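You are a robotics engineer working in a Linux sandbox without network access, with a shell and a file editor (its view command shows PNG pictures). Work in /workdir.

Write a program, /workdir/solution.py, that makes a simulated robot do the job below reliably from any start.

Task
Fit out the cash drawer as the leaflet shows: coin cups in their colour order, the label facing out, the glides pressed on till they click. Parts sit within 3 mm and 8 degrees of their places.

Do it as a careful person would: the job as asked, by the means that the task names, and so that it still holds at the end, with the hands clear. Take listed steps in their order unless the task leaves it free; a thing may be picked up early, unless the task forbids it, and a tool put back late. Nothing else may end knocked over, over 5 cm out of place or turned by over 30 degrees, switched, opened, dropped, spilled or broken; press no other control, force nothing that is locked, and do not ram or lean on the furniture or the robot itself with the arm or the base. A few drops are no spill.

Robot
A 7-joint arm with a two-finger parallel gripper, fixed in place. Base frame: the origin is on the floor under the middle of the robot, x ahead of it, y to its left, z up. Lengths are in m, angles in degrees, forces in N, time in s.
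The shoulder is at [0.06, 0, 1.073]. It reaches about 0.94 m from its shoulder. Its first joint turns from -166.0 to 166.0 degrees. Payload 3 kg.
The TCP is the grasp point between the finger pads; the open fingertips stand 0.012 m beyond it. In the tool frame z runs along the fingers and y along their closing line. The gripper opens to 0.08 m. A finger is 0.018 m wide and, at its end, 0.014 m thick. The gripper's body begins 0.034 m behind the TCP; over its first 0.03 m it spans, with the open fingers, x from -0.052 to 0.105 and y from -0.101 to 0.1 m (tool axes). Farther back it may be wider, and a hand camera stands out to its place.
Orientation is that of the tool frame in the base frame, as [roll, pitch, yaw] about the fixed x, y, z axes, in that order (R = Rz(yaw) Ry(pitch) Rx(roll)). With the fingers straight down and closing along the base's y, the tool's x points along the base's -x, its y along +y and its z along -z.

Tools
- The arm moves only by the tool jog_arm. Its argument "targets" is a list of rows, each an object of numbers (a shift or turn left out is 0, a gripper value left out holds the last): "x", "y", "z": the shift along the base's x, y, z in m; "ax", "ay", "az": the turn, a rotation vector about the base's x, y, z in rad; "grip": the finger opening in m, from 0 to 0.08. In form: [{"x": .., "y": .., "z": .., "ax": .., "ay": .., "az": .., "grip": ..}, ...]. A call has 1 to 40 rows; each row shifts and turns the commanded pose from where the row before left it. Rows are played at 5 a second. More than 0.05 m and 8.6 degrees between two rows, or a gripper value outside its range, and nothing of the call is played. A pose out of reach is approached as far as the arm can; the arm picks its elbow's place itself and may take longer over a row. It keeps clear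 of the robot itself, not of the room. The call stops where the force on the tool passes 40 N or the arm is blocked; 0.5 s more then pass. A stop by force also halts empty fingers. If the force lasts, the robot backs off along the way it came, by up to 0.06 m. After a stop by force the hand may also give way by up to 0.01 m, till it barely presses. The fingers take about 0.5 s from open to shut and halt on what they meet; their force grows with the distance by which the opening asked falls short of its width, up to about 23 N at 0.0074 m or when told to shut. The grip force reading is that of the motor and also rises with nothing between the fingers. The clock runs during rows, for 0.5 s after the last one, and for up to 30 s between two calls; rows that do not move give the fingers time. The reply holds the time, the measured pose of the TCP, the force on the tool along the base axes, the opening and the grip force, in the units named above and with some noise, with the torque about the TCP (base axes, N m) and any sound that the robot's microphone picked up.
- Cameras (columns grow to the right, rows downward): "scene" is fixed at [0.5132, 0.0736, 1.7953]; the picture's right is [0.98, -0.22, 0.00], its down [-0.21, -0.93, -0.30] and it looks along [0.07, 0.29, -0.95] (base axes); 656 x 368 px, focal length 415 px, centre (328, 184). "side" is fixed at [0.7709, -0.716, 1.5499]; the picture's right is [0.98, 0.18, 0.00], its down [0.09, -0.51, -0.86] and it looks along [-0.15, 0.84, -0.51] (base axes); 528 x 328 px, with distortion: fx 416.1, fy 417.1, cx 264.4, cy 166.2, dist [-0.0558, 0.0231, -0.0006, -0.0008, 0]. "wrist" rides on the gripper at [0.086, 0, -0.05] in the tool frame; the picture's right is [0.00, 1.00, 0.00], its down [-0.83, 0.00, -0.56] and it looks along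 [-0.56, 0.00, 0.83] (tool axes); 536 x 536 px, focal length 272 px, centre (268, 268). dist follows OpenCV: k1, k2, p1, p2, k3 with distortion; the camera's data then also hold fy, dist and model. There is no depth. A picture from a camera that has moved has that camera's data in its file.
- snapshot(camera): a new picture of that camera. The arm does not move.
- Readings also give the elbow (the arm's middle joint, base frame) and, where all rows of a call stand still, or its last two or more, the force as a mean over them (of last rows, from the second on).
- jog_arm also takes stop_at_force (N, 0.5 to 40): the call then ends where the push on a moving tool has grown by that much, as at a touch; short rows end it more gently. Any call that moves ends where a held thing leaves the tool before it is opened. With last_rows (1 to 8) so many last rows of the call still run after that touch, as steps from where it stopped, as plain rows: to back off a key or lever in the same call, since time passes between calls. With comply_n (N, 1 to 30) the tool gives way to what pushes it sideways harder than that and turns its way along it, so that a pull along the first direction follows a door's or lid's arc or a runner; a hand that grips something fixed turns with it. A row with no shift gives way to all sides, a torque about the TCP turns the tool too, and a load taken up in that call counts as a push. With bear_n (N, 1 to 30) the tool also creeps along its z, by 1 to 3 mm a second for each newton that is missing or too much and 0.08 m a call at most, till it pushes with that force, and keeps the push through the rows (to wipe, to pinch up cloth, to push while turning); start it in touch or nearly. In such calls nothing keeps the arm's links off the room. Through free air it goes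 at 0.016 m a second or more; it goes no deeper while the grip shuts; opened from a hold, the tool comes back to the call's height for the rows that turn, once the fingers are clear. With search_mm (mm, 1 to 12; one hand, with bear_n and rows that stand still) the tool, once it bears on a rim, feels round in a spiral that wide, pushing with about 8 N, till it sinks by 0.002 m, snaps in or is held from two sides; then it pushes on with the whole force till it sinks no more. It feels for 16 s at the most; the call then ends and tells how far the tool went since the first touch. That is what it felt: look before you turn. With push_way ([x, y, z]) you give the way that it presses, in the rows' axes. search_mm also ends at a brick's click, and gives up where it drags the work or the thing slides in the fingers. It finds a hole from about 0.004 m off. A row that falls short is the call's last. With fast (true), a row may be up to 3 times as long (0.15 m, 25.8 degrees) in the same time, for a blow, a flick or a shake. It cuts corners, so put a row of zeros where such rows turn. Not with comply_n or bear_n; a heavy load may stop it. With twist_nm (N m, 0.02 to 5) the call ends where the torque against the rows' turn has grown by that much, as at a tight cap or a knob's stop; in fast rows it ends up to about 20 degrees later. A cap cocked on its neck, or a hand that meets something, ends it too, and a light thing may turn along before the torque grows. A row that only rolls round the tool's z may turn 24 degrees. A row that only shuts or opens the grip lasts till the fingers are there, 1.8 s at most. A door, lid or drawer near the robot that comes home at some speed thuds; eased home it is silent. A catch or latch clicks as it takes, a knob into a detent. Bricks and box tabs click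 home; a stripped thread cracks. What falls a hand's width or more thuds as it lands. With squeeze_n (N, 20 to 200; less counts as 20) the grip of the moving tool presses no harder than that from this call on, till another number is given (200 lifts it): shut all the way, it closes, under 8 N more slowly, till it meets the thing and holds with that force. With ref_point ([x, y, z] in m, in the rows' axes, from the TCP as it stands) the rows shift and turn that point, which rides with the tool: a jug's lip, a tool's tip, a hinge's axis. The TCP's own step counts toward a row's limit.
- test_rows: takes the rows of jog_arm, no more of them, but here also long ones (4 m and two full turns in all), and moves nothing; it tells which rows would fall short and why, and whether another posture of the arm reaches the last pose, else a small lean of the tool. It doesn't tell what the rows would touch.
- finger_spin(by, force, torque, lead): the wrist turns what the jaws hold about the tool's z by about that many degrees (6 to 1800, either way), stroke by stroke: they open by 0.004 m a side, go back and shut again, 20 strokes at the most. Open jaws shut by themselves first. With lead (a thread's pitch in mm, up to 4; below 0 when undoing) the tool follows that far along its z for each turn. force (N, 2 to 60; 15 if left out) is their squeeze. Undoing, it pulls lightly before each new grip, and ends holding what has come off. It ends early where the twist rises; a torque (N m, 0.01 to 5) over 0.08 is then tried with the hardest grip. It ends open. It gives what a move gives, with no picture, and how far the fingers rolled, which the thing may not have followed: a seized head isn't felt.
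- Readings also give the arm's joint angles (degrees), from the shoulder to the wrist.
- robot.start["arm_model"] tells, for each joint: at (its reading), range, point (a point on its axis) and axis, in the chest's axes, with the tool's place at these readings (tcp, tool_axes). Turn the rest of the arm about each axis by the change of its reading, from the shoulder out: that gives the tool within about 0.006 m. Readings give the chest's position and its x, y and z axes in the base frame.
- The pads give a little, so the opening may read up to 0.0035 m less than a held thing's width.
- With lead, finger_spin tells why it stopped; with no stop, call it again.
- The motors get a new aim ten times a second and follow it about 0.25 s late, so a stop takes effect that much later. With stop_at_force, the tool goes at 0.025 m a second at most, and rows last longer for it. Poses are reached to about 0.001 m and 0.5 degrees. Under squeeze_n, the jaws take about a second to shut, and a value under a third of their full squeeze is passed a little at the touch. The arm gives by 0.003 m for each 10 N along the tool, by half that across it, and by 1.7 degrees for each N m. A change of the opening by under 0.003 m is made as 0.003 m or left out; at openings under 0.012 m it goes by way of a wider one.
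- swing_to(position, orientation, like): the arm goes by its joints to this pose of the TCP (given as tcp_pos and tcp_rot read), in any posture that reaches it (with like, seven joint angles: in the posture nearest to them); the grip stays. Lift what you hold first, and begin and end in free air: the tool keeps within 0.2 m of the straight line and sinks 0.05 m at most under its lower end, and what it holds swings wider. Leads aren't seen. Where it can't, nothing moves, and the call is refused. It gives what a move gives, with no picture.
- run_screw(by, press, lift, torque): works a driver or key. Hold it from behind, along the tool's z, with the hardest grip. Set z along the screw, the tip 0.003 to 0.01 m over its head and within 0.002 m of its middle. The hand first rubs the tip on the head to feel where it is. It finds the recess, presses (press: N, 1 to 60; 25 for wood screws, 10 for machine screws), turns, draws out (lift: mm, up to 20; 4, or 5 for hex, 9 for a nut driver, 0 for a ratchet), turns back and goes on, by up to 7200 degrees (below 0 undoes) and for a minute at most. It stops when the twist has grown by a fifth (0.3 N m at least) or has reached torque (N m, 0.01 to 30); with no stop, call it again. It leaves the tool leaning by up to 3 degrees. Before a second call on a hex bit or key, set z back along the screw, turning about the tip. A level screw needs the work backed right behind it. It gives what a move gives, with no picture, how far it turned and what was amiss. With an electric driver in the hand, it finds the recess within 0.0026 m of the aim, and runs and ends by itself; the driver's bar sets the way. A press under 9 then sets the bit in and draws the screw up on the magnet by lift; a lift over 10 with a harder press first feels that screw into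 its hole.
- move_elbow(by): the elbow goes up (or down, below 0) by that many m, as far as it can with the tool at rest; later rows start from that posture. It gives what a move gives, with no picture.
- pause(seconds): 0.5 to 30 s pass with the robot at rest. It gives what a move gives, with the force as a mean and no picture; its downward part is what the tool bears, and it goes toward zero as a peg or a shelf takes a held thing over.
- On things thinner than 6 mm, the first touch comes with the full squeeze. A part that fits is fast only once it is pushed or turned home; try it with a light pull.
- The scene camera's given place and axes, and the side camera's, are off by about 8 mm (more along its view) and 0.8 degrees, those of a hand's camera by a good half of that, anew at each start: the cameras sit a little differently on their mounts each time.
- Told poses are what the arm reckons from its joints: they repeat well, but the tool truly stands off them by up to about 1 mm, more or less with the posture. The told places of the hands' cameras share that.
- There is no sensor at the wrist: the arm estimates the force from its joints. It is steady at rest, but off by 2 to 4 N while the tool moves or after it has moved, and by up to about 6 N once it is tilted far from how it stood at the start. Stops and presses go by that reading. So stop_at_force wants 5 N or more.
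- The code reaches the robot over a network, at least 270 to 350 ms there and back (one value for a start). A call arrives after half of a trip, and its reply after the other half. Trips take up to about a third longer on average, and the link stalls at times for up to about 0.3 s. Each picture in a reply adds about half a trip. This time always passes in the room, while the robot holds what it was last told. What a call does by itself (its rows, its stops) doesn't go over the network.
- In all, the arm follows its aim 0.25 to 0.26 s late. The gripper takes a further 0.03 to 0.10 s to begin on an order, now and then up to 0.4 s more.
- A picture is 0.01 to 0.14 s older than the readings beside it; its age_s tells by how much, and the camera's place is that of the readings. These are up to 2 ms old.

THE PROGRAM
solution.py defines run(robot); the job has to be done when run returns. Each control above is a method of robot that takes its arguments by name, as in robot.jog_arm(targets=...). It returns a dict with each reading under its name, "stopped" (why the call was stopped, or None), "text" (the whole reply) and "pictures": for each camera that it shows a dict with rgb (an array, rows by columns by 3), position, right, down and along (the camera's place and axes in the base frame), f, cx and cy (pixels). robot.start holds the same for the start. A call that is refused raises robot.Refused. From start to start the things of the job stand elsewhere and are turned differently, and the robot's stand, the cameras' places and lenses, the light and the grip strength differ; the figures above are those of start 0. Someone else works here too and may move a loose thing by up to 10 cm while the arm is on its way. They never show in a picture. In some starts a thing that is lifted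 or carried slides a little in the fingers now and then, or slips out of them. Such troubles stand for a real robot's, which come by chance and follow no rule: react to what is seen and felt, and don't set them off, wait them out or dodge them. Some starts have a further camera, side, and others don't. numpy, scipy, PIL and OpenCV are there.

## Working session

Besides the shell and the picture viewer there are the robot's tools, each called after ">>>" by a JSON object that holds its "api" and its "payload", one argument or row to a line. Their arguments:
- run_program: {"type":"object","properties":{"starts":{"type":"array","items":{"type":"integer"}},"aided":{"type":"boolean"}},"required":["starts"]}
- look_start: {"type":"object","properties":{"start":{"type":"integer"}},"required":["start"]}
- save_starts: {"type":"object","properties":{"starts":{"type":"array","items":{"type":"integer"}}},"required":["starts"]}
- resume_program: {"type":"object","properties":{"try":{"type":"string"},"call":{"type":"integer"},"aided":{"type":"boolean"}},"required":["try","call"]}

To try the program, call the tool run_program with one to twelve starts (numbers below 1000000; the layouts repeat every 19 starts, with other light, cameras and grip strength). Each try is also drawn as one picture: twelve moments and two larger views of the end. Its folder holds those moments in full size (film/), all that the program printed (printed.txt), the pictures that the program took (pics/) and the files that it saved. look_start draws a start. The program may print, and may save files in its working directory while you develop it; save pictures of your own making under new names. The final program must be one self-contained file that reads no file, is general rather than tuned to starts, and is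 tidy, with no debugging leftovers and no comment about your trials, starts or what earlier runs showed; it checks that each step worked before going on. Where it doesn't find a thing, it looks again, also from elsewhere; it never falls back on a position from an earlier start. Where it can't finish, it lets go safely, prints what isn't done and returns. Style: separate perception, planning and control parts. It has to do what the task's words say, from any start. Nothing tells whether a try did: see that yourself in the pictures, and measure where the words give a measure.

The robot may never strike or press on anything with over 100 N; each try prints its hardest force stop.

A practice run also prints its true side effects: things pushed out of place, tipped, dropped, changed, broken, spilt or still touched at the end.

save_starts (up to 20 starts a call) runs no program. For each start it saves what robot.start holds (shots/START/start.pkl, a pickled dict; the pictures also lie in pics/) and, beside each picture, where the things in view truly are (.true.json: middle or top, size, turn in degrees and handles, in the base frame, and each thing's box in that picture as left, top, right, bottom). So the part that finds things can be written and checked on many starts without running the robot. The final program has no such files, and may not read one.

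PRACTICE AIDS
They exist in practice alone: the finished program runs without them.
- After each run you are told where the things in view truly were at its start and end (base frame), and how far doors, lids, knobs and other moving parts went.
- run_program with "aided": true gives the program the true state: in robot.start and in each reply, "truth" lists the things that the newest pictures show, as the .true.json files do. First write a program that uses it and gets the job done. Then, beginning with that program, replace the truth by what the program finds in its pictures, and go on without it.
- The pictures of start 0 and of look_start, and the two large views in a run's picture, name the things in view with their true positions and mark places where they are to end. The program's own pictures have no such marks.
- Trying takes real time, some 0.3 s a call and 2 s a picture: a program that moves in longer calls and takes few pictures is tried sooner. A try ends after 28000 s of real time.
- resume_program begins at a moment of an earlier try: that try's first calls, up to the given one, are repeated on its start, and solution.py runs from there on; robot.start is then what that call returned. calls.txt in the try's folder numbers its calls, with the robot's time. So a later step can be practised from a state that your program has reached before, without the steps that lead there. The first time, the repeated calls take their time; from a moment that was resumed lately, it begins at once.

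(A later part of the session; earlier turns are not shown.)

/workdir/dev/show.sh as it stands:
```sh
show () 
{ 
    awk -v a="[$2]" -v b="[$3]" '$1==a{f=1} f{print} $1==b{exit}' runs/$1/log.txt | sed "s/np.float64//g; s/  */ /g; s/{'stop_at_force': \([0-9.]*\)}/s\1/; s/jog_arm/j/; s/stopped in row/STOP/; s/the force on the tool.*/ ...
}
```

```bash
cd /workdir; cat src/00_head.py src/70_arm.py src/75_hand.py src/80_job.py
```

```text
"""Fits out the cash drawer as its leaflet shows.

The program has four parts: the shapes of the things, perception (finding those shapes in
pictures), planning (grasps that the arm can reach and that touch nothing) and control (the arm
and the steps of the job).
"""

import collections
import contextlib
import dataclasses
import functools
import itertools
import math

import cv2
import numpy as np
from scipy.ndimage import map_coordinates
from scipy.optimize import least_squares
from scipy.spatial import ConvexHull, cKDTree
from scipy.spatial.transform import Rotation


class Setback(Exception):
    """A step did not work."""


class NoRoom(Setback):
    """The hand has no room to grip a part where it is."""
# ----------------------------------------------------------------------------
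# Control: the arm
# ----------------------------------------------------------------------------

class Arm:
    """Moves the tool and keeps the newest readings."""

    def __init__(self, robot):
        self.robot, self.clicks = robot, 0
        self._read(robot.start)

    def _read(self, reply):
        self.tool = pose(1000 * np.array(reply["tcp_pos"]))
        self.tool[:3, :3] = Rotation.from_euler("xyz", reply["tcp_rot"], degrees=True).as_matrix()
        self.opening = 1000 * reply["opening"]
        self.force = np.array(reply.get("mean force", reply["force"]))
        self.joints = reply["joint angles"]
        self.stopped = reply["stopped"]
        self.fell_short = "out of reach" in reply["text"]
        self.clicks += "heard:" in reply["text"] and any(sound in reply["text"].split("heard:")[1] for sound in ("snap", "click"))

    def follow(self, poses, **options):
        """Goes through the poses, one a row; tells whether it came to the end."""
        at = self.tool
        for first in range(0, len(poses), 40):
            rows = []
            for T in poses[first:first + 40]:
                way, at = change(at, T), T
                rows.append(dict(zip(("x", "y", "z", "ax", "ay", "az"), map(float, np.r_[way[:3] / 1000, np.radians(way[3:])]))))
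            self._read(self.robot.jog_arm(targets=rows, **options))
            if self.stopped or self.fell_short:
                return False
        return True

    def move(self, goal, length, **options):
        return self.follow(steps(self.tool, goal, length), **options)

    def steer(self, goal, length, **options):
        """Like move, but leaves the smallest errors alone, since the joints stick and then jump."""
        way, axes = change(self.tool, goal), np.array([unit(goal[:2, 3]), unit(goal[1::-1, 3] * (-1, 1))])
        aside = axes @ way[:2]
        way[:2] = aside * np.select([abs(aside) < 0.25, abs(aside) < 1.5], [0, 0.65], 1) @ axes
        way[3:] *= abs(way[3:]) > 0.3
        return self.move(moved(self.tool, way), length, **options)

    def grip(self, opening):
        if abs(opening - self.opening) > 1 or self.stopped:
            self._read(self.robot.jog_arm(targets=[{"grip": opening / 1000}]))

    def feel(self, width, force):
        """Bears down and feels round for a hole."""
        self._read(self.robot.jog_arm(targets=[{"z": 0.0}] * 5, bear_n=force, search_mm=width, push_way=[0, 0, -1]))

    def rest(self, seconds=0.5):
        self._read(self.robot.pause(seconds=seconds))

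    def raise_elbow(self, swing):
        """Brings the elbow back up if it has swung out by more than this."""
        if abs(self.joints[2]) > swing:
            self._read(self.robot.move_elbow(by=0.15))

    def picture(self, camera="wrist"):
        self.rest()
        data = self.robot.snapshot(camera=camera)["pictures"][camera]
        return Picture(data, self.tool, self.opening) if camera == "wrist" else Picture(data)
# ----------------------------------------------------------------------------
# Control: taking, carrying, fitting and pressing a part
# ----------------------------------------------------------------------------

TOUCH = 8.0
CLEAR, HOVER = 40.0, 55.0
SLIDE = 8.0

# How a part is offered to its place, round by round: the gap at which it is lined up, and the sidesteps tried.
OFFERS = [(2, [(0, 0)]),
          (5, [(0, 0), (0.8, 0), (-0.8, 0), (0, 0.7), (0, -0.7)]),
          (9, [(0, 0), (0.8, 0.7), (-0.8, 0.7), (0.8, -0.7), (-0.8, -0.7), (1.6, 0), (-1.6, 0), (0, 1.4), (0, -1.4)])]


class Hand:
    """The arm among the things on the bench, with the part that it holds."""

    def __init__(self, arm, planner):
        self.arm, self.planner, self.bench = arm, planner, planner.bench
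        self.part = self.held = self.width = None

    def travel(self, goal):
        body = hand_points(round(self.arm.opening))
        if self.part:
            body = np.vstack([body, apply(self.held, self.part.kind.corners) + SLIDE * Z])
        for _ in range(3):
            arrived = self.arm.follow(self.planner.route(self.arm.tool, goal, body, 20 if self.part else 40))
            if self.arm.stopped:
                break
            self.arm.raise_elbow(45 if arrived else 0)
            if arrived:
                return
        raise Setback("the arm was stopped on its way")

    def rise(self, by, length=8):
        return self.arm.move(shifted(self.arm.tool, by * Z), length)

    def sink(self, by):
        return self.arm.move(shifted(self.arm.tool, -max(by, 0.0) * Z), 1.5, stop_at_force=TOUCH)

    def approach(self, goal, heights):
        """Comes down to these heights over the goal, one after the other; False at a touch."""
        for height in heights:
            stage = shifted(goal, height * Z)
            if not self.arm.steer(stage, np.clip((self.arm.tool[2, 3] - stage[2, 3]) / 4, 1.0, 5.0), stop_at_force=TOUCH):
                return False
        return True

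    def line_up(self, goal, within):
        """Backs off and comes in again till the tool stands right at the goal; False at a touch."""
        arm, away = self.arm, self.bench.drawer[:3, :3] @ (3, -1.5, 4)
        for _ in range(8):
            error = change(arm.tool, goal)
            if np.linalg.norm(error[:2]) < within and abs(error[3:]).max() < 0.45:
                break
            aim = moved(arm.tool, error * 0.5)
            if not arm.follow([shifted(aim, away), shifted(aim, away), aim], stop_at_force=TOUCH):
                return False
        return True

    def picture(self):
        return self.arm.picture().mounted(self.bench.mount)

    def look(self, *view):
        self.arm.raise_elbow(20)
        self.travel(self.planner.viewpoint(*view))
        self.arm.grip(80)
        return self.picture()

    def sight(self, part, grip):
        """Hovers over a part and measures it; tells whether it stands about as was thought."""
        kind = part.kind
        before = part.stance @ grip
        self.travel(shifted(before, HOVER * Z) @ pose(57 * X * (kind is LONG_DIVIDER)))
        self.arm.grip(opening_for(kind.width))
        if not self.bench.refit(part, self.picture()):
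            raise Setback(f"the {kind.name} is not where it was")
        return abs(change(before, part.stance @ grip)).max() < 5

    def grasps(self):
        return max(0.35 * self.width, self.width - 4) < self.arm.opening < 1.06 * self.width + 2

    def take(self, part, grip, width):
        arm, kind, goal = self.arm, part.kind, part.stance @ grip
        part.handled, self.width = True, width
        if not self.approach(goal, (26, 16, 6, 0)):
            self.rise(1.5)
            if arm.tool[2, 3] > goal[2, 3] + 6:
                self.bench.blocked.append(goal)
                raise Setback(f"the fingers met something over the {kind.name}")
        arm.grip(0)
        if not self.grasps():
            arm.grip(opening_for(width))
            self.bench.blocked.append(goal)
            raise Setback(f"the fingers missed the {kind.name}")
        miss = change(np.eye(4), inverse(arm.tool) @ part.pose @ grip)
        self.part, self.held = part, offset(miss * (1, 0, 1, 0, 1, 0)) @ inverse(grip)
        if part.home is None or not self.bench.in_drawer(part):
            part.home = part.pose
        if not self.rise(20, 4):
            raise Setback(f"the {kind.name} did not come up")

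    def holding(self):
        if self.part and not self.grasps():
            self.part = None
        return self.part is not None

    def height(self):
        """The height of the held part's foot in the drawer's frame."""
        return (self.arm.tool @ self.held)[2, 3] - self.bench.drawer[2, 3]

    def confirm_hold(self):
        name = self.part.kind.name
        if not self.holding():
            raise Setback(f"the {name} slipped out")

    def measure(self):
        """Looks at the held part and the drawer together; gives the drawer's pose."""
        part, picture = self.part, self.picture()
        self.confirm_hold()
        if not part.kind.is_long:
            self.held = self.bench.in_hand(part, picture, self.held)
        part.pose = picture.tool @ self.held
        return self.bench.drawer_in(picture)

    def offer(self, goal, gap, lead, lowest):
        """Lines the held part up at a height over a pose, and lowers it till it touches or is down to lowest."""
        level, back = goal[2, 3] - self.bench.drawer[2, 3], inverse(self.held)
        x, y, _, turn = lead[0] if lead else (0, 0, 0, 0)
        way = [goal @ pose((x, y, z - level), (0, turn, 0)) @ back for x, y, z, turn in [(x, y, gap, turn), *lead]]
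        if self.approach(way[0], (5, 0)) and self.line_up(way[0], self.part.kind.play):
            stages = zip([self.arm.tool] + way[1:], way[1:])
            self.arm.follow([T for a, b in stages for T in steps(a, b, 1.0, 1.5)], stop_at_force=1.5 * TOUCH)
            self.sink(self.height() - lowest)

    def lower(self, place, mouth, entered, lowest=0.0, lead=()):
        """Lowers the held part toward a place in the drawer's frame, and tries round it till its foot is below entered.

        A divider's slide in the fingers can't be seen; it shows in that it ends twice at one height far below the mouth.
        """
        kind, lowest, ends = self.part.kind, max(lowest, place[2, 3] - 1.5), []
        for gap, sidesteps in OFFERS:
            self.travel(self.bench.drawer @ shifted(place, (max(RIM, mouth) + 18 - place[2, 3]) * Z) @ inverse(self.held))
            drawer = self.measure()
            for x, y in sidesteps:
                self.offer(drawer @ shifted(place, (x, y, 0)), mouth + gap, lead, lowest)
                if self.height() > entered and gap > 5 and x == y == 0 and not kind.is_plate:
                    self.arm.feel(3.0, 10)
                    self.sink(self.height() - lowest)
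                self.confirm_hold()
                end = self.height()
                if end < entered or kind.is_long and end < mouth - 26 and any(abs(end - other) < 0.8 for other in ends):
                    return
                ends.append(end)
                self.rise(mouth + gap + 7 - end, 3)
        raise Setback(f"the {kind.name} does not go in")

    def insert(self, place):
        """Puts the held part into its place in the drawer and lets go."""
        kind = self.part.kind
        self.lower(place, kind.mouth, kind.entered, kind.lowest, kind.lead)
        self.release(self.bench.drawer @ place)

    def set_down(self, spot):
        """Stands the held part on a board, or in its slot there, and lets go."""
        place = inverse(self.bench.drawer) @ spot
        self.lower(place, place[2, 3] + SLOT_DEPTH, place[2, 3] + 9)
        self.release(spot)

    def stand_up(self, part, grip, width, tool):
        """Takes a fallen part, turns it about upright with this pose of the tool and sets it down."""
        self.travel(shifted(part.pose @ grip, HOVER * Z))
        self.arm.grip(opening_for(width))
        self.take(part, grip, width)
        self.travel(shifted(tool, 20 * Z))
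        self.confirm_hold()
        self.let_down(23)

    def let_down(self, depth):
        """Lowers the held part till it touches, by this much at most, and lets go."""
        if not self.sink(depth):
            self.rise(2)
        self.arm.grip(self.arm.opening + 4)
        self.arm.rest(1.0)
        self.release(self.arm.tool @ self.held)

    def drag(self, tool, way):
        """Sets the shut fingers on a part with this pose of the tool, and draws it along the way."""
        self.travel(shifted(tool, HOVER * Z))
        self.arm.grip(0)
        if self.approach(tool, (26, 10)) and not self.sink(18):
            self.arm.move(shifted(self.arm.tool, way), 2, bear_n=TOUCH)
        self.rise(CLEAR)

    def release(self, at):
        self.arm.grip(opening_for(self.width))
        self.part.pose, self.part = at, None
        self.rise(CLEAR)

    def press(self, part, force):
        """Presses on a part with the fingertips; gives how far it then stands above its place, and how far they slid."""
        arm, tool = self.arm, self.planner.press_pose(part, self.arm.tool)
        arm.grip(50 if part.kind is PULL else 0)
        arm.move(shifted(tool, (arm.tool[2, 3] - tool[2, 3]) * Z), 8)
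        if self.approach(tool, (14,)):
            arm.steer(shifted(tool, -(force / 2 + 4) * Z), 1.2, stop_at_force=force)
        else:
            arm.move(shifted(arm.tool, (tool[2, 3] - 6 - arm.tool[2, 3]) * Z), 1.2, stop_at_force=force)
        error = change(tool, arm.tool)
        self.rise(25)
        return error[2] - 0.8, np.linalg.norm(error[:2])

    def withdraw(self):
        """Puts back what it holds, and comes up clear of everything."""
        if self.holding():
            try:
                if tilt_of(self.part.home) > 10 or self.part.fallen:
                    raise Setback("the part has no place to go back to")
                self.set_down(self.part.home)
            except Setback:
                if self.holding():
                    self.let_down(self.height())
        self.rise(max(0.0, self.bench.drawer[2, 3] + SKYLINE + 30 - self.arm.tool[2, 3]))
# ----------------------------------------------------------------------------
# Control: the steps of the job
# ----------------------------------------------------------------------------

# A view is the point looked at, the heading, the distance and the lean, in the drawer's frame.
OVERVIEW = ((0, -20, 30), 90, 300, 0)
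SURVEY = [(AHEAD, ((0, -150, 30), 90, 200, 0)), (None, ((150, -40, 30), 10, 230, 0)),
          (RIGHT, ((300, -50, 20), 10, 270, -15)), (RIGHT, ((290, -60, 20), 90, 280, -15)),
          (LEAFLET, ((90, 170, 100), 90, 240, 25)),
          (LEFT, ((-290, -60, 20), 90, 280, -15)), (LEFT, ((-300, -50, 20), 180, 280, -15)),
          (None, ((-140, -40, 30), 180, 230, 15)), (AHEAD, ((0, -130, 30), 270, 200, -15))]


class Job:
    def __init__(self, robot):
        self.arm, self.reach = Arm(robot), Reach(robot.start)
        self.cameras = list(robot.start["pictures"])
        self.bench = Bench(self.arm.picture())
        self.planner = Planner(self.reach, self.bench)
        self.hand = Hand(self.arm, self.planner)
        self.order = None

    def find_drawer(self):
        """Spots the drawer with all cameras, from several stands of the arm if need be, and confirms it from near."""
        arm, reach = self.arm, self.reach
        ahead = reach.bearing(arm.tool[:3, 3])
        for turn in (0, -45, 45, 0, -90, 90):
            for guess in spot_drawer([arm.picture(camera) for camera in self.cameras], reach.shoulder)[:2]:
                self.bench.drawer = guess
                picture = self.hand.look(*OVERVIEW)
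                sight = catch_drawer(picture, guess, 42)
                if sight:
                    return picture, *sight
            stand = reach.posture(hand_pose(apply(upright(*reach.shoulder, ahead + turn), (330, 0, 90)), ahead + turn))
            arm.move(shifted(arm.tool, max(0.0, stand[2] - arm.tool[2, 3]) * Z), 40)
            arm.follow(self.planner.sweep(reach.posture(arm.tool), stand, 40))
        raise Setback("the drawer was not found")

    def survey(self):
        """Looks at the drawer from all round to measure it and the camera; finds the parts and reads the leaflet."""
        bench, sights = self.bench, [self.find_drawer()]
        overview, seen, _ = sights[0]
        guess, pictures = upright(*seen[:3, 3], yaw_of(seen)), collections.defaultdict(list, {AHEAD: [overview]})
        for subject, view in SURVEY:
            bench.mount, bench.drawer = calibrate(sights, guess)
            picture = self.hand.look(*view)
            pictures[subject].append(picture)
            sight = catch_drawer(picture, bench.drawer, 15)
            if sight:
                sights.append((picture, *sight))
        bench.mount, bench.drawer = calibrate(sights, guess)
        for picture in itertools.chain(*pictures.values()):
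            picture.mounted(bench.mount)
        bench.balance(overview)
        for kind in KINDS:
            bench.search(kind, pictures[kind.store], kind.store)
        self.order = read_cup_order(pictures[LEAFLET][0], bench.drawer, bench.white)

    def read_leaflet(self):
        """Looks at the leaflet from other sides till the cups' order is clear."""
        for x, distance in ((130, 170), (0, 200), (-120, 190), (60, 300)):
            if self.order is None:
                picture = self.hand.look((x, 160, 80), 90, distance, 25)
                self.order = read_cup_order(picture, self.bench.drawer, self.bench.white)
        if self.order is None:
            raise Setback("the cups' order could not be read")

    def views(self, point, distance, count):
        """Pictures of a point of the drawer's frame from several sides."""
        headings = (90, 10, 200) if point[0] > 0 else (90, 180, 340)
        return [self.hand.look(point, heading, distance, -15) for heading in headings[:count]]

    def look_round(self, kind, x, y):
        """Brings what is known of the parts round a place up to date; fallen ones of the kind are looked at from near."""
        bench, upset = self.bench, kind in self.bench.upset
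        region = (x - 220, min(x + 220, RIGHT[1]), max(y - 220, RIGHT[2]), y + 220)
        pictures = self.views((x, y, 20), 280, 2 + upset)
        bench.forget_moved(pictures)
        for other in KINDS:
            if other is not kind and bench.missing(other):
                bench.search(other, pictures, region)
        for paint, point in bench.traces(kind, pictures, region) if upset else ():
            with contextlib.suppress(Setback):
                if not bench.missing(kind) or bench.identify(kind, self.views(apply(inverse(bench.drawer), point), 190, 3), paint, point):
                    break
        if bench.missing(kind):
            bench.search(kind, pictures, region)

    def find(self, kind, colour):
        """A spare part of a kind; missing ones are looked for under the hand, on their board and then all round."""
        bench = self.bench
        here, home = apply(inverse(bench.drawer), self.arm.tool[:3, 3])[:2], np.reshape(kind.store, (2, 2)).mean(1)
        around = sorted(grid((-300, 0, 300), (-150, 40)), key=lambda spot: np.linalg.norm(spot - here))
        for looks, spot in enumerate([here, home, *around]):
            if bench.spare(kind, colour) and (looks > 1 or not bench.missing(kind)):
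                break
            if looks > 1:
                bench.upset.add(kind)
            with contextlib.suppress(Setback):
                self.look_round(kind, *spot)
        if not bench.spare(kind, colour):
            raise Setback(f"no {kind.name} was found")
        return min(bench.spare(kind, colour), key=lambda part: (bench.troubles(part) - 2.5 * bench.in_drawer(part), part.fallen,
                                                                np.linalg.norm(part.pose[:3, 3] - self.reach.shoulder)))

    def fetch(self, part, place):
        """Takes a part so that it can be put in the place, by way of a stopover if need be; gives the place as turned."""
        for _ in range(5):
            goal = self.bench.drawer @ place
            hold = self.planner.hold(part, part.pose, goal)
            grip, target = hold or self.planner.stopover(part, goal)
            if self.hand.sight(part, grip):
                self.hand.take(part, grip, part.kind.width)
                if hold:
                    return inverse(self.bench.drawer) @ target
                self.hand.set_down(target)
        raise Setback(f"the {part.kind.name} could not be taken")

    def secure(self, part, place, clicks):
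        """Presses a part home or looks how it stands; tells whether it is in its place."""
        hand, kind = self.hand, part.kind
        if not kind.push:
            hand.rise(HOVER - CLEAR)
            picture = hand.picture()
            if not self.bench.refit(part, picture):
                return False
            error = change(self.bench.drawer_in(picture) @ place, part.pose)
            return np.linalg.norm(error[:2]) < 3 and abs(error[2]) < 2.5 and np.linalg.norm(error[3:]) < 6
        for force in (kind.push, kind.push + 7.5, kind.push + 15):
            proud, slide = hand.press(part, force)
            if abs(proud) < 1.8 and (kind is not GLIDE or self.arm.clicks > clicks):
                return True
            if not -1.8 < proud < 14 or slide > 4:
                return False
        return abs(proud) < 0.7

    def attempt(self, part, place):
        """Brings a part a step on: out of a tight spot, onto its foot, or into its place."""
        try:
            if part.fallen:
                self.hand.stand_up(part, *self.planner.righting(part))
            else:
                place, clicks = self.fetch(part, place), self.arm.clicks
                self.hand.insert(place)
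                part.fitted = bool(self.secure(part, place, clicks))
                return
        except NoRoom:
            self.hand.drag(*self.planner.tug(part))
        self.bench.doubt(part)

    def fit(self, kind, place, colour):
        """Fits one part, and starts over if that goes wrong."""
        trouble = f"the {kind.name} does not sit in its place"
        for _ in range(12):
            part = self.find(kind, colour)
            try:
                self.attempt(part, place)
            except Setback as setback:
                trouble = str(setback)
                self.hand.withdraw()
                self.bench.doubt(part)
            if part.fitted:
                return
        raise Setback(trouble)

    def run(self):
        self.survey()
        self.read_leaflet()
        for kind in KINDS:
            for i, place in enumerate(kind.places):
                self.fit(kind, place, self.order[i] if kind is CUP else None)
        self.hand.travel(self.planner.viewpoint(*OVERVIEW))

    def give_up(self):
        if self.bench.drawer is not None:
            self.hand.withdraw()

    def undone(self):
        counts = {kind: len(kind.places) - sum(p.kind is kind and p.fitted for p in self.bench.parts) for kind in KINDS}
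        return ", ".join(f"{count} {kind.name}{'s' if count > 1 else ''}" for kind, count in counts.items() if count)


def run(robot):
    job = Job(robot)
    try:
        job.run()
    except (Setback, robot.Refused) as trouble:
        print(f"Stopped: {trouble}.")
        with contextlib.suppress(robot.Refused):
            job.give_up()
    print(f"Not fitted: {job.undone()}." if job.undone() else "The drawer is fitted out.")
```

```bash
cd /workdir; cat src/25_kinds.py src/50_bench.py src/60_planning.py
```

```text
@dataclasses.dataclass(eq=False)
class Kind:
    """A kind of part: how it looks, where the kit keeps it, how it is held and how it is fitted."""

    name: str
    shape: Shape
    store: tuple         # the side of the drawer on which its board lies: x0, x1, y0, y1
    levels: tuple        # the heights at which its foot may stand
    period: float        # the turn after which it is the same again; 0 if it is round
    places: list         # its places in the drawer
    grip: tuple          # the point by which it is held
    headings: tuple      # the ways that the hand may face there
    width: float         # its width between the fingers
    tips: float          # the fingertips stay above this height on it
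    sway: tuple          # how far it may be turned in the hand, about the tool's axes
    mouth: float         # the height of its foot at which it enters its place
    play: float          # how well it has to be lined up there
    entered: float       # the height of its foot below which it may be let go
    push: float = 0.0    # the force with which it is pressed home; 0 if it just stands there
    crown: tuple = ()    # the point at which it is pressed
    paints: tuple = ()   # the colours that its main body may have
    sag: float = 0.0     # how far it leans about its x on its board
    leeway: float = 0.0  # how much higher it may be gripped where there is little room
    lowest: float = 0.0  # the height of its foot at which the fingers come down on the drawer
    lead: tuple = ()     # a way in, corner first and along the walls: x, y, height of its foot, turn about y
    pinches: tuple = ()  # how it can be gripped after a fall: point, closing directions, width

    @property
    def corners(self):
        return np.vstack(self.shape.corners)

    def samples(self):
        """Its corners, and points between them."""
        return np.vstack([np.linspace(a, a[np.linalg.norm(a[:, None] - a, axis=2).argmax(1)], 8).reshape(-1, 3)
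                          for a in self.shape.corners])

    @property
    def size(self):
        return np.ptp(self.corners, axis=0)

    @property
    def middle(self):
        """The middle of its main body."""
        return (self.shape.corners[0].min(0) + self.shape.corners[0].max(0)) / 2

    @property
    def is_plate(self):
        return self.size[1] < 3

    @property
    def is_long(self):
        return self.size[0] > 150

    @property
    def is_loose(self):
        return len(self.levels) > 1


LEFT, RIGHT, AHEAD = (-480, -170, -270, 170), (175, 440, -270, 150), (-170, 170, -250, -145)
IN_SLOT, LOOSE, ALL_ROUND = (5,), (0, 6, 12, 18), tuple(range(0, 360, 10))
SLOT_DEPTH = 13.0
ACROSS = circle(1, 0)[:12]

LONG_DIVIDER = Kind(
    "long divider", divider_shape(142, CROSS_GUIDES), LEFT, IN_SLOT, 180, [upright(0, LONG_GUIDE, FLOOR)],
    grip=(0, 0, 28), headings=(0, 180), width=2, tips=16, sway=(0.15, 0.3, 0.1),
    mouth=RIM, play=0.5, entered=17, push=10, crown=(36, 0, 44), leeway=12)
CROSS_DIVIDER = Kind(
    "cross divider", divider_shape(99), LEFT, IN_SLOT, 360, [upright(x, 0, FLOOR, 90) for x in CROSS_GUIDES],
    grip=(-20, 0, 28), headings=(0,), width=2, tips=16, sway=(0.15, 0.3, 0.1),
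    mouth=RIM, play=0.5, entered=17, push=10, crown=(0, 0, 44), leeway=12)
WEIGHT = Kind(
    "note weight", weight_shape(), RIGHT, LOOSE, 360, [upright(x, PIN_ROW, FLOOR) for x in CELLS],
    grip=(0, 0, 31), headings=ALL_ROUND, width=14, tips=5, sway=(0.3, 1.2, 3),
    mouth=45, play=0.5, entered=28, paints=("brass",), leeway=4,
    pinches=(*(((0, 0, z), ACROSS, 14) for z in (16, 26, 33)), *(((0, y, 1), [Z], 2) for y in (-25, -45, -65)),
             ((0, -20, 1), [X], 24.5), ((0, -45, 1), [X], 27)))
CUP = Kind(
    "coin cup", cup_shape(), RIGHT, LOOSE, 180, [upright(x, -73.75, FLOOR) for x in CELLS],
    grip=(0, 0, 34), headings=(90, 270), width=3, tips=15, sway=(0.3, 0.7, 0.3),
    mouth=RIM, play=0.6, entered=26, paints=("red", "yellow", "green", "blue"), leeway=6,
    pinches=(*(((x, 0, 20), [Y], 44) for x in (-18, 0, 18)), *(((0, y, 20), [X], 60) for y in (-10, 10)),
             *(((x, y, 17), [Z], 33.4) for x, y in grid((-20, 20), (-12, 12))), *(((0, y, 45), [X], 3) for y in (-10, 10))))
LOCK = Kind(
    "lock", lock_shape(), AHEAD, (0, *IN_SLOT, 12, 18), 360, [upright(*POCKET, 23)],
    grip=(0, 0, 42), headings=(0, 180), width=3.6, tips=32.5, sway=(0.2, 0.7, 0.2),
    mouth=RIM, play=0.3, entered=40, push=20, crown=(0, 0, 44), paints=("brass",),
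    pinches=(((0, 0, 10), [X], 30), ((0, 0, 22), [X], 30), ((0, -2.75, 20), [Y], 19.5), ((0, 0, 41), [Y], 3.6)))
LABEL = Kind(
    "label", label_shape(), AHEAD, IN_SLOT, 360, [upright(*HOLDER, 18.6)],
    grip=(0, 0, 35), headings=(0, 180), width=2, tips=20, sway=(0.2, 0.5, 0.2),
    mouth=RIM + 2.5, play=0.45, entered=35.5, push=15, crown=(0, 0, 38), lowest=RIM + 13.5 - 35,
    lead=((1.5, -0.9, 49.5, -5), (1.5, 0.5, 46.5, -5), (1.5, 0.5, 43.3, -5), (-0.8, 0.5, 43.3, -5),
          (-0.7, 0.5, 39.5, -4), (0, 0, 36, 0)))
PULL = Kind(
    "pull", pull_shape(), AHEAD, IN_SLOT, 360, [upright(*SOCKETS, 17.15)],
    grip=(0, -16.5, 25), headings=(90,), width=71.8, tips=14.5, sway=(1, 2, 0.5),
    mouth=37.2, play=0.4, entered=28, push=20, crown=(0, -6, 29.25), sag=3)
GLIDE = Kind(
    "glide", glide_shape(), LEFT, LOOSE, 0, [upright(*stud, RIM) for stud in STUDS],
    grip=(0, 0, 12), headings=ALL_ROUND, width=16, tips=1.3, sway=(0.3, 1.5, 0.01),
    mouth=61, play=0.45, entered=57.5, push=20, crown=(0, 0, 12), paints=("white",), leeway=3,
    pinches=(((0, 0, 6), ACROSS, 16), ((0, 0, 6), [Z], 12)))
KINDS = (LONG_DIVIDER, CROSS_DIVIDER, WEIGHT, CUP, LOCK, LABEL, PULL, GLIDE)
# ----------------------------------------------------------------------------
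# Perception: the parts on the bench and in the hand
# ----------------------------------------------------------------------------

@dataclasses.dataclass(eq=False)
class Part:
    kind: Kind
    pose: np.ndarray
    colour: str = None
    handled: bool = False
    fitted: bool = False
    home: np.ndarray = None    # where it can be put back

    @property
    def fallen(self):
        return tilt_of(self.pose) > 3 + 3 * self.kind.sag

    @property
    def stance(self):
        """The pose that a grip on it refers to."""
        return self.pose if self.fallen else levelled(self.pose, self.kind.grip)


class Bench:
    """What is known of the drawer, the parts and the hand camera."""

    def __init__(self, picture):
        self.lens = inverse(picture.tool) @ picture.told
        self.mount, self.white = np.eye(4), np.ones(3)
        self.drawer = None
        self.parts = []
        self.misses = []
        self.blocked = []
        self.mirages = []
        self.upset = set()

    def things(self, but=None):
        return [(DRAWER, self.drawer), (LEAFLET, self.drawer)] + [(p.kind.shape, p.pose) for p in self.parts if p is not but]

    def spare(self, kind, colour=None):
        return [p for p in self.parts if p.kind is kind and not p.fitted and colour in (None, p.colour)]

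    def missing(self, kind):
        return len(kind.places) - sum(p.kind is kind for p in self.parts)

    def in_drawer(self, part):
        return (abs(apply(inverse(self.drawer), part.pose[:3, 3])[:2]) < (165, 135)).all()

    def doubt(self, part):
        """Forgets a part, and notes that it gave trouble where it seemed to be."""
        if part.handled:
            self.upset.add(part.kind)
        self.misses.append(part)
        self.parts.remove(part)

    def troubles(self, part):
        return sum(p.kind is part.kind and p.fallen == part.fallen and np.linalg.norm((p.pose - part.pose)[:3, 3]) < 8
                   for p in self.misses)

    def balance(self, picture):
        """Takes the drawer's grey as white."""
        grey = np.median(surface_colours([picture], self.drawer, grid(span(60, 10), [-111], [RIM])), 0)
        self.white = grey / grey.mean()

    def search(self, kind, pictures, region):
        """Adds the standing parts of a kind that are in a region of the drawer's frame and not known yet."""
        yaws = np.arange(0, 180 if kind.is_plate else kind.period or 1, 1.0 if kind.is_long else 4.0)
        prior = (3, 3, 3, kind.sag / 3, 0, 4 * bool(kind.period))
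        apart, others, found = (200, 10) if kind.is_long else (14, 14), self.things(), []
        for evidence, T in sweep(pictures, kind.shape, self.drawer, region, kind.levels, yaws, 2.0, 1.3,
                                 self.missing(kind) + 4, others, apart):
            if evidence < 0.12 * len(pictures):
                break
            starts = [T @ about(kind.grip, (*aside, kind.sag, 0, 0)) for aside in (0 * X, *circle(3, 0, 4))]
            T, fit = max((settle(pictures, kind.shape, start, prior, others, pivot=kind.grip) for start in starts),
                         key=lambda settled: settled[1].merit)
            part = Part(kind, self.squared(kind, T, pictures))
            if self.troubles(part) < 3:
                found.append((fit.support + 0.3 * evidence - 0.05 * self.troubles(part), part, fit))
        for _, part, fit in sorted(found, key=lambda candidate: -candidate[0]):
            if self.missing(kind) and self.believable(part, pictures, fit):
                self.parts.append(part)

    def forget_moved(self, pictures):
        """Forgets the loose parts that the pictures should show and don't."""
        for part in [p for p in self.parts if not p.fitted and p.kind.is_loose]:
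            others = self.things(part)
            if all(picture.shows(apply(part.pose, part.kind.corners), others).mean() > 0.7 for picture in pictures):
                _, fit = settle(pictures, part.kind.shape, part.pose, (1, 1, 0.5, 0, 0, 1), others)
                if not self.believable(part, pictures, fit, part):
                    self.parts.remove(part)

    def paint_maps(self, pictures, paint):
        alike = {"brass": ("brass", "yellow"), "white": ("white", None)}.get(paint, ("brass", paint))
        known = [(LEAFLET, self.drawer)] + [(p.kind.shape, p.pose) for p in self.parts if p.colour in alike]
        return [paint_map(picture, paint, self.white, known) for picture in pictures]

    def traces(self, kind, pictures, region):
        """(colour, point) wherever a region shows a colour that a missing part of the kind has; new ones first."""
        def letdowns(trace):
            return sum(other is kind and np.linalg.norm(point - trace[1]) < 20 for other, point in self.mirages)

        paints = [paint for paint in kind.paints if kind is not CUP or all(p.colour != paint for p in self.parts)]
        found = [(paint, point) for paint in paints
                 for point in traces(pictures, self.paint_maps(pictures, paint), self.drawer, region, self.things())]
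        return [trace for trace in sorted(found, key=letdowns) if letdowns(trace) < 3][:4]

    def identify(self, kind, pictures, paint, trace):
        """Adds the part of a kind that lies at a trace; tells whether there is one."""
        maps, (x, y, _) = self.paint_maps(pictures, paint), apply(inverse(self.drawer), trace)
        seeds = traces(pictures, maps, self.drawer, (x - 50, x + 50, y - 50, y + 50), self.things())
        for seed in sorted(seeds, key=lambda point: np.linalg.norm(point - trace))[:1]:
            T, fit = find_lying(pictures, maps, kind, seed, self.things())
            part = Part(kind, T, paint)
            if not part.fallen:
                part.pose = self.grounded(kind, T)
            clear = fit.support > 0.75 and fit.count > 75 or kind is WEIGHT and fit.support > 0.67 and fit.count > 280
            if clear and self.rests(part) and self.believable(part, pictures, fit):
                self.parts.append(part)
                return True
        self.mirages.append((kind, trace))
        return False

    def rests(self, part):
        """Whether a part has something under it."""
        points = apply(part.pose, part.kind.samples)
        return points[:, 2].min() < self.drawer[2, 3] + max(LOOSE) + 4 or any(
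            shape.distance(apply(inverse(T), points - 2 * Z)) < 2 for shape, T in self.things() if shape is not LEAFLET)

    def grounded(self, kind, T):
        """Stands a part on a known level if it is near one."""
        rise = min((self.drawer[2, 3] + level - T[2, 3] for level in kind.levels), key=abs)
        return shifted(T, rise * Z) if abs(rise) < 2.5 and not kind.sag else T

    def squared(self, kind, T, pictures):
        """Tells a part's front from its back, and finds a divider's ends."""
        T, about_face = self.grounded(kind, T), upright(0, 0, 0, 180)
        if kind.is_plate and abs(wrap(yaw_of(T) - yaw_of(self.drawer @ kind.places[0]))) > 90:
            T = T @ about_face
        if kind is LABEL and print_on(pictures, T @ about_face) > max(0.06, 2 * print_on(pictures, T)):
            T = T @ about_face
        if kind is LOCK:
            T = max(T, T @ about_face, key=lambda T: faintest(pictures, barrel_shape(), T, self.things()))
        if kind.is_long:
            poses = np.array([T @ pose(along * X) for along in span(30, 0.5)])
            T = poses[sum(Sighting(p, kind.shape, T, self.things()).scores(poses, 0.8) for p in pictures).argmax()]
        return T

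    def believable(self, part, pictures, fit, known=None):
        """Whether a fit shows a part of that kind where nothing else is; notes its colour."""
        kind, others = part.kind, self.things(known)
        middle = apply(part.pose, [kind.middle])
        if fit.support < (0.68 if kind is GLIDE and kind in self.upset else 0.55) or fit.count < 20:
            return False
        if any(shape.distance(apply(inverse(T), middle)) < 3 for shape, T in others[known is not None:]):
            return False
        if kind is GLIDE and (bore_is_on_top(pictures, part.pose, others) or not all(
                outshines_ground(picture, middle[0]) for picture in pictures if picture.shows(middle, others)[0])):
            return False
        colour = paint_of(pictures, kind, part.pose, others, self.white) if kind.paints else None
        if known and fit.support > 0.75:
            colour = colour or known.colour
        if kind.paints and (colour is None or part.colour not in (None, colour)):
            return False
        part.colour = colour
        return True

    def refit(self, part, picture):
        """Measures a part again from near; tells whether it is still there."""
        kind, others = part.kind, self.things(part)
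        loose = kind.is_loose
        prior = (*[2.0 if loose else 0.7] * 2, 0.4, kind.sag / 3, 0, (2.0 if loose else 0.5) * bool(kind.period))
        guesses = [part.pose]
        if loose:
            yaws = span(24, 3) if kind.period else [0]
            guesses += [T for _, T in sweep([picture], kind.shape, part.pose, (-24, 24, -24, 24), [0], yaws, 1.5, 2.0, 2, others)]
        T, fit = max((settle([picture], kind.shape, T, prior, others, (6, 4, 2.5, 2), kind.grip) for T in guesses),
< truncated lines 283-293 >
..., part, picture, held):
        """The part's pose in the tool frame, from what it was before; it may have slid down and turned since."""
        kind = part.kind
        marks = plate_corners(*kind.size[::2]) if kind.is_plate else kind.shape
        turns = span(30, 1.5) if kind is WEIGHT else np.zeros(1)
        overlap = FINGERTIP - apply(held, kind.size[2] * Z)[2]
        most = 0.0
        for slide in np.arange(-1, max(overlap, 1), 0.5):
            T = shifted(picture.tool @ held, -slide * Z)
            poses = np.array([T @ upright(0, 0, 0, turn) for turn in turns])
            scores = Sighting(picture, marks, T).scores(poses, 1.0) + 0.04 * (slide <= 1) + 0.04 * (abs(turns) < 2)
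            if scores.max() > most:
                most, guess = scores.max(), inverse(picture.tool) @ poses[scores.argmax()] if slide > 1.5 else held

        def placement(x):
            return [picture.tool @ offset(x) @ guess]

        prior = (0.1, 0.15, 0.1) if kind.is_plate else (0.6, 0.15, 1.0)
        fit = fit_edges([(picture, kind.shape, ())], placement, (*prior, *kind.sway), reaches=(6, 4, 2.5, 2))
        return offset(fit.x) @ guess if fit.support > 0.4 else held

    def drawer_in(self, picture):
        """The drawer's pose as this very picture shows it, which cancels the arm's and the camera's errors."""
        T, fit = sight_drawer(picture, self.drawer, VIEW_ERROR, self.things()[2:])
        if fit.support < 0.7 and self.track_drawer(picture, fit.support + 0.2):
            T, fit = sight_drawer(picture, self.drawer, VIEW_ERROR, self.things()[2:])
        return T if fit.support > 0.4 else self.drawer

    def track_drawer(self, picture, least):
        """Tells whether the drawer has been pushed aside, and if so, follows it with what stands in it."""
        others = self.things()[2:]
        for _, T in sweep([picture], DRAWER, self.drawer, (-20, 20, -20, 20), [0], span(6, 1), 2, 2.0, 3, others):
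            T, fit = settle([picture], DRAWER, T, (3, 3, 0, 0, 0, 1), others)
            if fit.support > max(least, 0.6) and fit.count > 100:
                for part in filter(self.in_drawer, self.parts):
                    part.pose = T @ inverse(self.drawer) @ part.pose
                self.drawer = T
                return True
        return False
# ----------------------------------------------------------------------------
# Planning: poses that the arm reaches and that touch nothing
# ----------------------------------------------------------------------------

TWIST_RANGE = (-188.0, 98.0)
SKYLINE = 80.0


def hand_pose(position, heading, lean=0.0):
    """Fingers down, the camera looking toward the heading; a lean swings the fingertips that way."""
    return upright(*position, heading) @ pose(turn=(0, 180, 0)) @ pose(turn=(0, -lean, 0))


def tip_depth(lean):
    """How far the fingertips reach below the tool's point."""
    return FINGERTIP * math.cos(math.radians(lean)) + 8 * abs(math.sin(math.radians(lean)))


def grip_pose(kind, heading, lean, higher=0.0):
    """The tool's pose in the frame of a part that it holds."""
    x, y, z = kind.grip
    return hand_pose((x, y, max(z, kind.tips + tip_depth(lean)) + higher), heading, lean)


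class Reach:
    """What the arm can reach, from the lengths in its model."""

    def __init__(self, start):
        model = start["arm_model"]
        axes, origin = np.array(start["chest axes"]), 1000 * np.array(start["chest position"])
        self.shoulder, elbow, wrist, tcp = 1000 * np.array([*(model["point"][i] for i in (1, 3, 4)), model["tcp"]]) @ axes + origin
        self.length = np.linalg.norm(elbow - self.shoulder) + np.linalg.norm(wrist - elbow)
        fingers = np.array(model["tool_axes"][2]) @ axes
        self.back, self.aside = (tcp - wrist) @ fingers, np.linalg.norm(np.cross(tcp - wrist, fingers))

    def slack(self, T):
        """How much farther the arm could stretch."""
        x, y, z = apply(inverse(T), self.shoulder)
        return self.length - math.hypot(math.hypot(x, y) - self.aside, z + self.back)

    def bearing(self, position):
        return math.degrees(math.atan2(*(position - self.shoulder)[1::-1]))

    def posture(self, T):
        """Position, tilt of the fingers as a rotation vector, and twist of the last joint."""
        axis = np.cross(-Z, T[:3, 2])
        tilt = unit(axis) * math.degrees(math.atan2(np.linalg.norm(axis), -T[2, 2]))
        heading = yaw_of(pose(turn=-tilt) @ T) + 180
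        middle = np.mean(TWIST_RANGE)
        return np.r_[T[:3, 3], tilt, middle + wrap(self.bearing(T[:3, 3]) - heading - middle)]

    def tool(self, posture):
        return moved(hand_pose(posture[:3], self.bearing(posture[:3]) - posture[6]), np.r_[0, 0, 0, posture[3:6]])

    def allows(self, T, slack=3.0):
        return self.slack(T) >= slack and TWIST_RANGE[0] <= self.posture(T)[6] <= TWIST_RANGE[1]


class Planner:
    """Chooses viewpoints, grips and routes among the things on the bench."""

    def __init__(self, reach, bench):
        self.reach, self.bench = reach, bench

    def clearance(self, points, but=None):
        """The distance from points to the nearest thing."""
        least = np.inf
        for shape, T in self.bench.things(but):
            local, corners = apply(inverse(T), points), np.vstack(shape.corners)
            near = ((local > corners.min(0) - 25) & (local < corners.max(0) + 25)).all(1)
            if near.any():
                least = min(least, shape.distance(local[near]))
        return least

    def viewpoint(self, target, heading, distance, lean=0.0):
        """A pose from which the camera looks at a point of the drawer's frame, about as asked."""
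        hand = hand_points(80)
        choices = grid(span(90, 10), np.arange(0, 45, 5), (0, 30, 60))
        for turn, more, back in choices[np.argsort(abs(choices) @ (1, 1.5, 1))]:
            T = self.bench.drawer @ hand_pose(target, heading + turn, lean + more)
            T = T @ pose(-apply(self.bench.lens, (distance + back) * Z))
            points = apply(T, hand)
            if (self.reach.allows(T, 15) and points[:, 2].min() > self.bench.drawer[2, 3] + SKYLINE
                    and self.clearance(points) > 20):
                return T
        raise Setback("no viewpoint is within reach")

    def rating(self, T, part, opening, least):
        """The cost of a tool pose at a part; infinite if the arm can't take it or the hand has not the least room."""
        hand = hand_points(opening)
        over_boards = apply(T, hand[hand[:, 2] < -30])[:, 2].min() - self.bench.drawer[2, 3] - max(LOOSE)
        if over_boards < least or not self.reach.allows(T):
            return np.inf
        room = min(self.clearance(apply(T, hand), part), over_boards)
        cost = 0.5 * max(0, 25 - self.reach.slack(T)) + 2 * max(0, 5 - room) + 0.02 * abs(self.reach.posture(T)[6])
        cost += 50 * sum(np.linalg.norm(T[:3, 3] - B[:3, 3]) < 12 and abs(T[:3, 1] @ B[:3, 1]) > 0.87 for B in self.bench.blocked)
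        return cost if room > least else np.inf

    def hold(self, part, start, goal):
        """The best hold for carrying a part from a pose to a goal pose, which may be None.

        Gives the tool's pose in the part's frame and the goal turned as suits the arm, or None.
        """
        kind, best, least = part.kind, None, np.inf
        turns = np.arange(0, 360, kind.period or 10)

        @functools.cache
        def cost(at_goal, *grip):
            T = (goal if at_goal else levelled(start, kind.grip)) @ grip_pose(kind, *grip)
            if at_goal and kind is LABEL:
                T = shifted(T, max(0.0, self.bench.drawer[2, 3] + RIM + 18 - T[2, 3]) * Z)
            return self.rating(T, part, opening_for(kind.width), 0.5 if at_goal or goal is None else 2.0)

        for price, *way in sorted((0.4 * abs(lean) + higher, lean, higher) for lean in span(48, 4) for higher in {0, kind.leeway}):
            for heading in kind.headings if price < least else ():
                first = price + cost(False, heading, *way)
                for turn in turns if first < least else ():
                    total = first + (0 if goal is None else cost(True, (heading + turn) % 360, *way))
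                    if total < least:
                        best, least = (grip_pose(kind, heading, *way), goal if goal is None else goal @ upright(0, 0, 0, turn)), total
        return best

    def free_spots(self, part):
        """Spots well within the boards' edges with nothing else near, the nearest to a part first."""
        spots = [grid(np.linspace(low[0] + 55, high[0] - 55, 3), np.linspace(low[1] + 55, high[1] - 55, 6), high[2:])
                 for low, high in BOARDS]
        spots = [spot for spot in apply(self.bench.drawer, np.vstack(spots)) if self.clearance(spot[None] + Z, part) > 24]
        return sorted(spots, key=lambda spot: np.linalg.norm(spot - part.pose[:3, 3]))

    def stopover(self, part, goal):
        """A hold and a free spot for setting a part down where it can be gripped anew for its goal."""
        kind, first = part.kind, self.hold(part, part.pose, None)
        for spot in self.free_spots(part)[:12] if first and kind.is_loose else ():
            for turn in sorted(span(180, 30), key=abs):
                T = upright(*spot, yaw_of(part.pose) + turn)
                if (self.rating(T @ first[0], part, opening_for(kind.width), 0.5) < 8
                        and self.clearance(apply(T, kind.samples), part) > 6 and self.hold(part, T, goal)):
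                    return first[0], T
        raise NoRoom(f"the {kind.name} can't be gripped where it is")

    def off_ground(self, points):
        return GROUND.distance(apply(inverse(self.bench.drawer), points))

    def pinches(self, part):
        """(cost, tool pose in the part's frame, width) for the ways in which a fallen part can be gripped from above."""
        kind, back = part.kind, inverse(part.pose)
        ground = apply(part.pose, kind.corners)[:, 2].min()
        for point, axes, width in kind.pinches:
            point, hand = apply(part.pose, point), hand_points(opening_for(width))
            slopes = {round(math.degrees(math.atan2(-x, y)) / 3) * 3: abs(z)
                      for x, y, z in sorted(np.array(axes) @ back[:3, :3], key=lambda axis: -abs(axis[2])) if abs(z) < 0.3}
            for (heading, slope), turn, lean in itertools.product(slopes.items(), (0, 180), span(48, 8)):
                least = max(0.0, ground + 1.5 + tip_depth(lean) - point[2])
                for higher, aside in itertools.product({max(least, up) for up in (0, 5, 9) if least < 10}, (0, -4, 4)):
                    T = hand_pose(point + higher * Z, heading + turn, lean) @ pose(aside * X)
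                    if self.off_ground(apply(T, hand)) > 1 and kind.shape.distance(apply(back @ T, hand)) > 0.3:
                        cost = self.rating(T, part, opening_for(width), 0.5)
                        yield cost + 30 * slope + 1.5 * (higher + abs(aside)), back @ T, width

    def righting(self, part):
        """A grip on a fallen part, its width, and a tool pose in which the part stands on a free spot as upright as can be."""
        ways = [(cost + tilt_of(hand_pose((0, 0, 0), 0, lean) @ inverse(grip)), grip, width, lean)
                for cost, grip, width in self.pinches(part) if cost < np.inf for lean in np.arange(-48, 33, 4)]
        spots = self.free_spots(part)
        for _, grip, width, lean in sorted(ways, key=lambda way: way[0]):
            body, hand = apply(inverse(grip), part.kind.samples), hand_points(opening_for(width))
            for spot, heading in itertools.product(spots, range(0, 360, 30)):
                T = hand_pose(spot, heading, lean)
                T = shifted(T, (spot - apply(T @ inverse(grip), part.kind.middle)) * (1, 1, 0))
                T = shifted(T, (spot[2] - apply(T, np.vstack([body, hand[hand[:, 2] > -30]]))[:, 2].min()) * Z)
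                if self.rating(T, part, opening_for(width), 4.0) < 8 and self.clearance(apply(T, body), part) > 12:
                    return grip, width, T
        raise NoRoom(f"the fallen {part.kind.name} can't be gripped where it lies")

    def tug(self, part):
        """A pose of the shut fingers on top of a hemmed-in part, and the shift that draws it most into the open."""
        body = apply(part.pose, part.kind.shape.corners[0])
        middle, top = body.mean(0), body[:, 2].max()

        def room(point):
            return min(self.clearance(point[None], part), self.off_ground(point + circle(0.1, 0, 1)) + 8, 35)

        ways = [way for way in np.vstack([circle(length, 0, 16) for length in (10, 20, 35)]) @ self.bench.drawer[:3, :3].T
                if all(room(middle + share * way) > room(middle) - 1 for share in (0.25, 0.5, 0.75))]
        for way in sorted(ways, key=lambda way: 0.05 * np.linalg.norm(way) - room(middle + way)):
            for ahead, heading in itertools.product((0, 5), range(0, 360, 15)):
                T = hand_pose((*middle[:2], top + FINGERTIP) + ahead * unit(way), heading)
                if all(self.rating(shifted(T, share * way), part, 0, 0.5) < np.inf for share in (0, 0.5, 1)):
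                    return T, way
        raise Setback(f"the {part.kind.name} is hemmed in")

    def press_pose(self, part, tool):
        """The tool, turned as it is, with its fingertips on a part's crown; a thin edge gets one fingertip."""
        low = np.clip(-40 * tool[2, 0], -7, 7)
        aside = 6 if part.kind.width < 5 else 0
        return shifted(tool, apply(part.pose, part.kind.crown) - apply(tool, (low, aside, 12)))

    def route(self, start, goal, body, length):
        """Poses that lead up, across and down to the goal, with the body's points clear of everything."""
        floor = self.bench.drawer[2, 3] + SKYLINE

        def raised(T):
            return shifted(T, max(0.0, floor - apply(T, body)[:, 2].min()) * Z)

        first, last = self.reach.posture(raised(start)), self.reach.posture(raised(goal))
        porch = np.r_[apply(self.bench.drawer, (0, -110, 0))[:2], max(first[2], last[2]), 0, 0, 0]
        for corners in ([first, last], [first, np.r_[porch, first[6]], np.r_[porch, last[6]], last]):
            across = [raised(start)] + [raised(T) for a, b in zip(corners, corners[1:]) for T in self.sweep(a, b, length)]
            if all(self.reach.slack(T) > 0 and LEAFLET.distance(apply(inverse(self.bench.drawer) @ T, body)) > 4 for T in across):
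                break
        poses = [start] + across + [goal]
        return [T for a, b in zip(poses, poses[1:]) if np.abs(change(a, b)).max() > 0.3 for T in steps(a, b, length + 2, 8)]

    def sweep(self, a, b, length):
        way = b - a
        turn = abs(way[6] - wrap(self.reach.bearing(b[:3]) - self.reach.bearing(a[:3])))
        count = max(1, math.ceil(max(np.linalg.norm(way[:3]) / length, math.hypot(turn, *way[3:6]) / 7)))
        return [self.reach.tool(a + way * (i + 1) / count) for i in range(count)]
```

```bash
cd /workdir; source dev/show.sh; W=150 show 030_start60 450 510 | head -80
```

```text
(no output)
```

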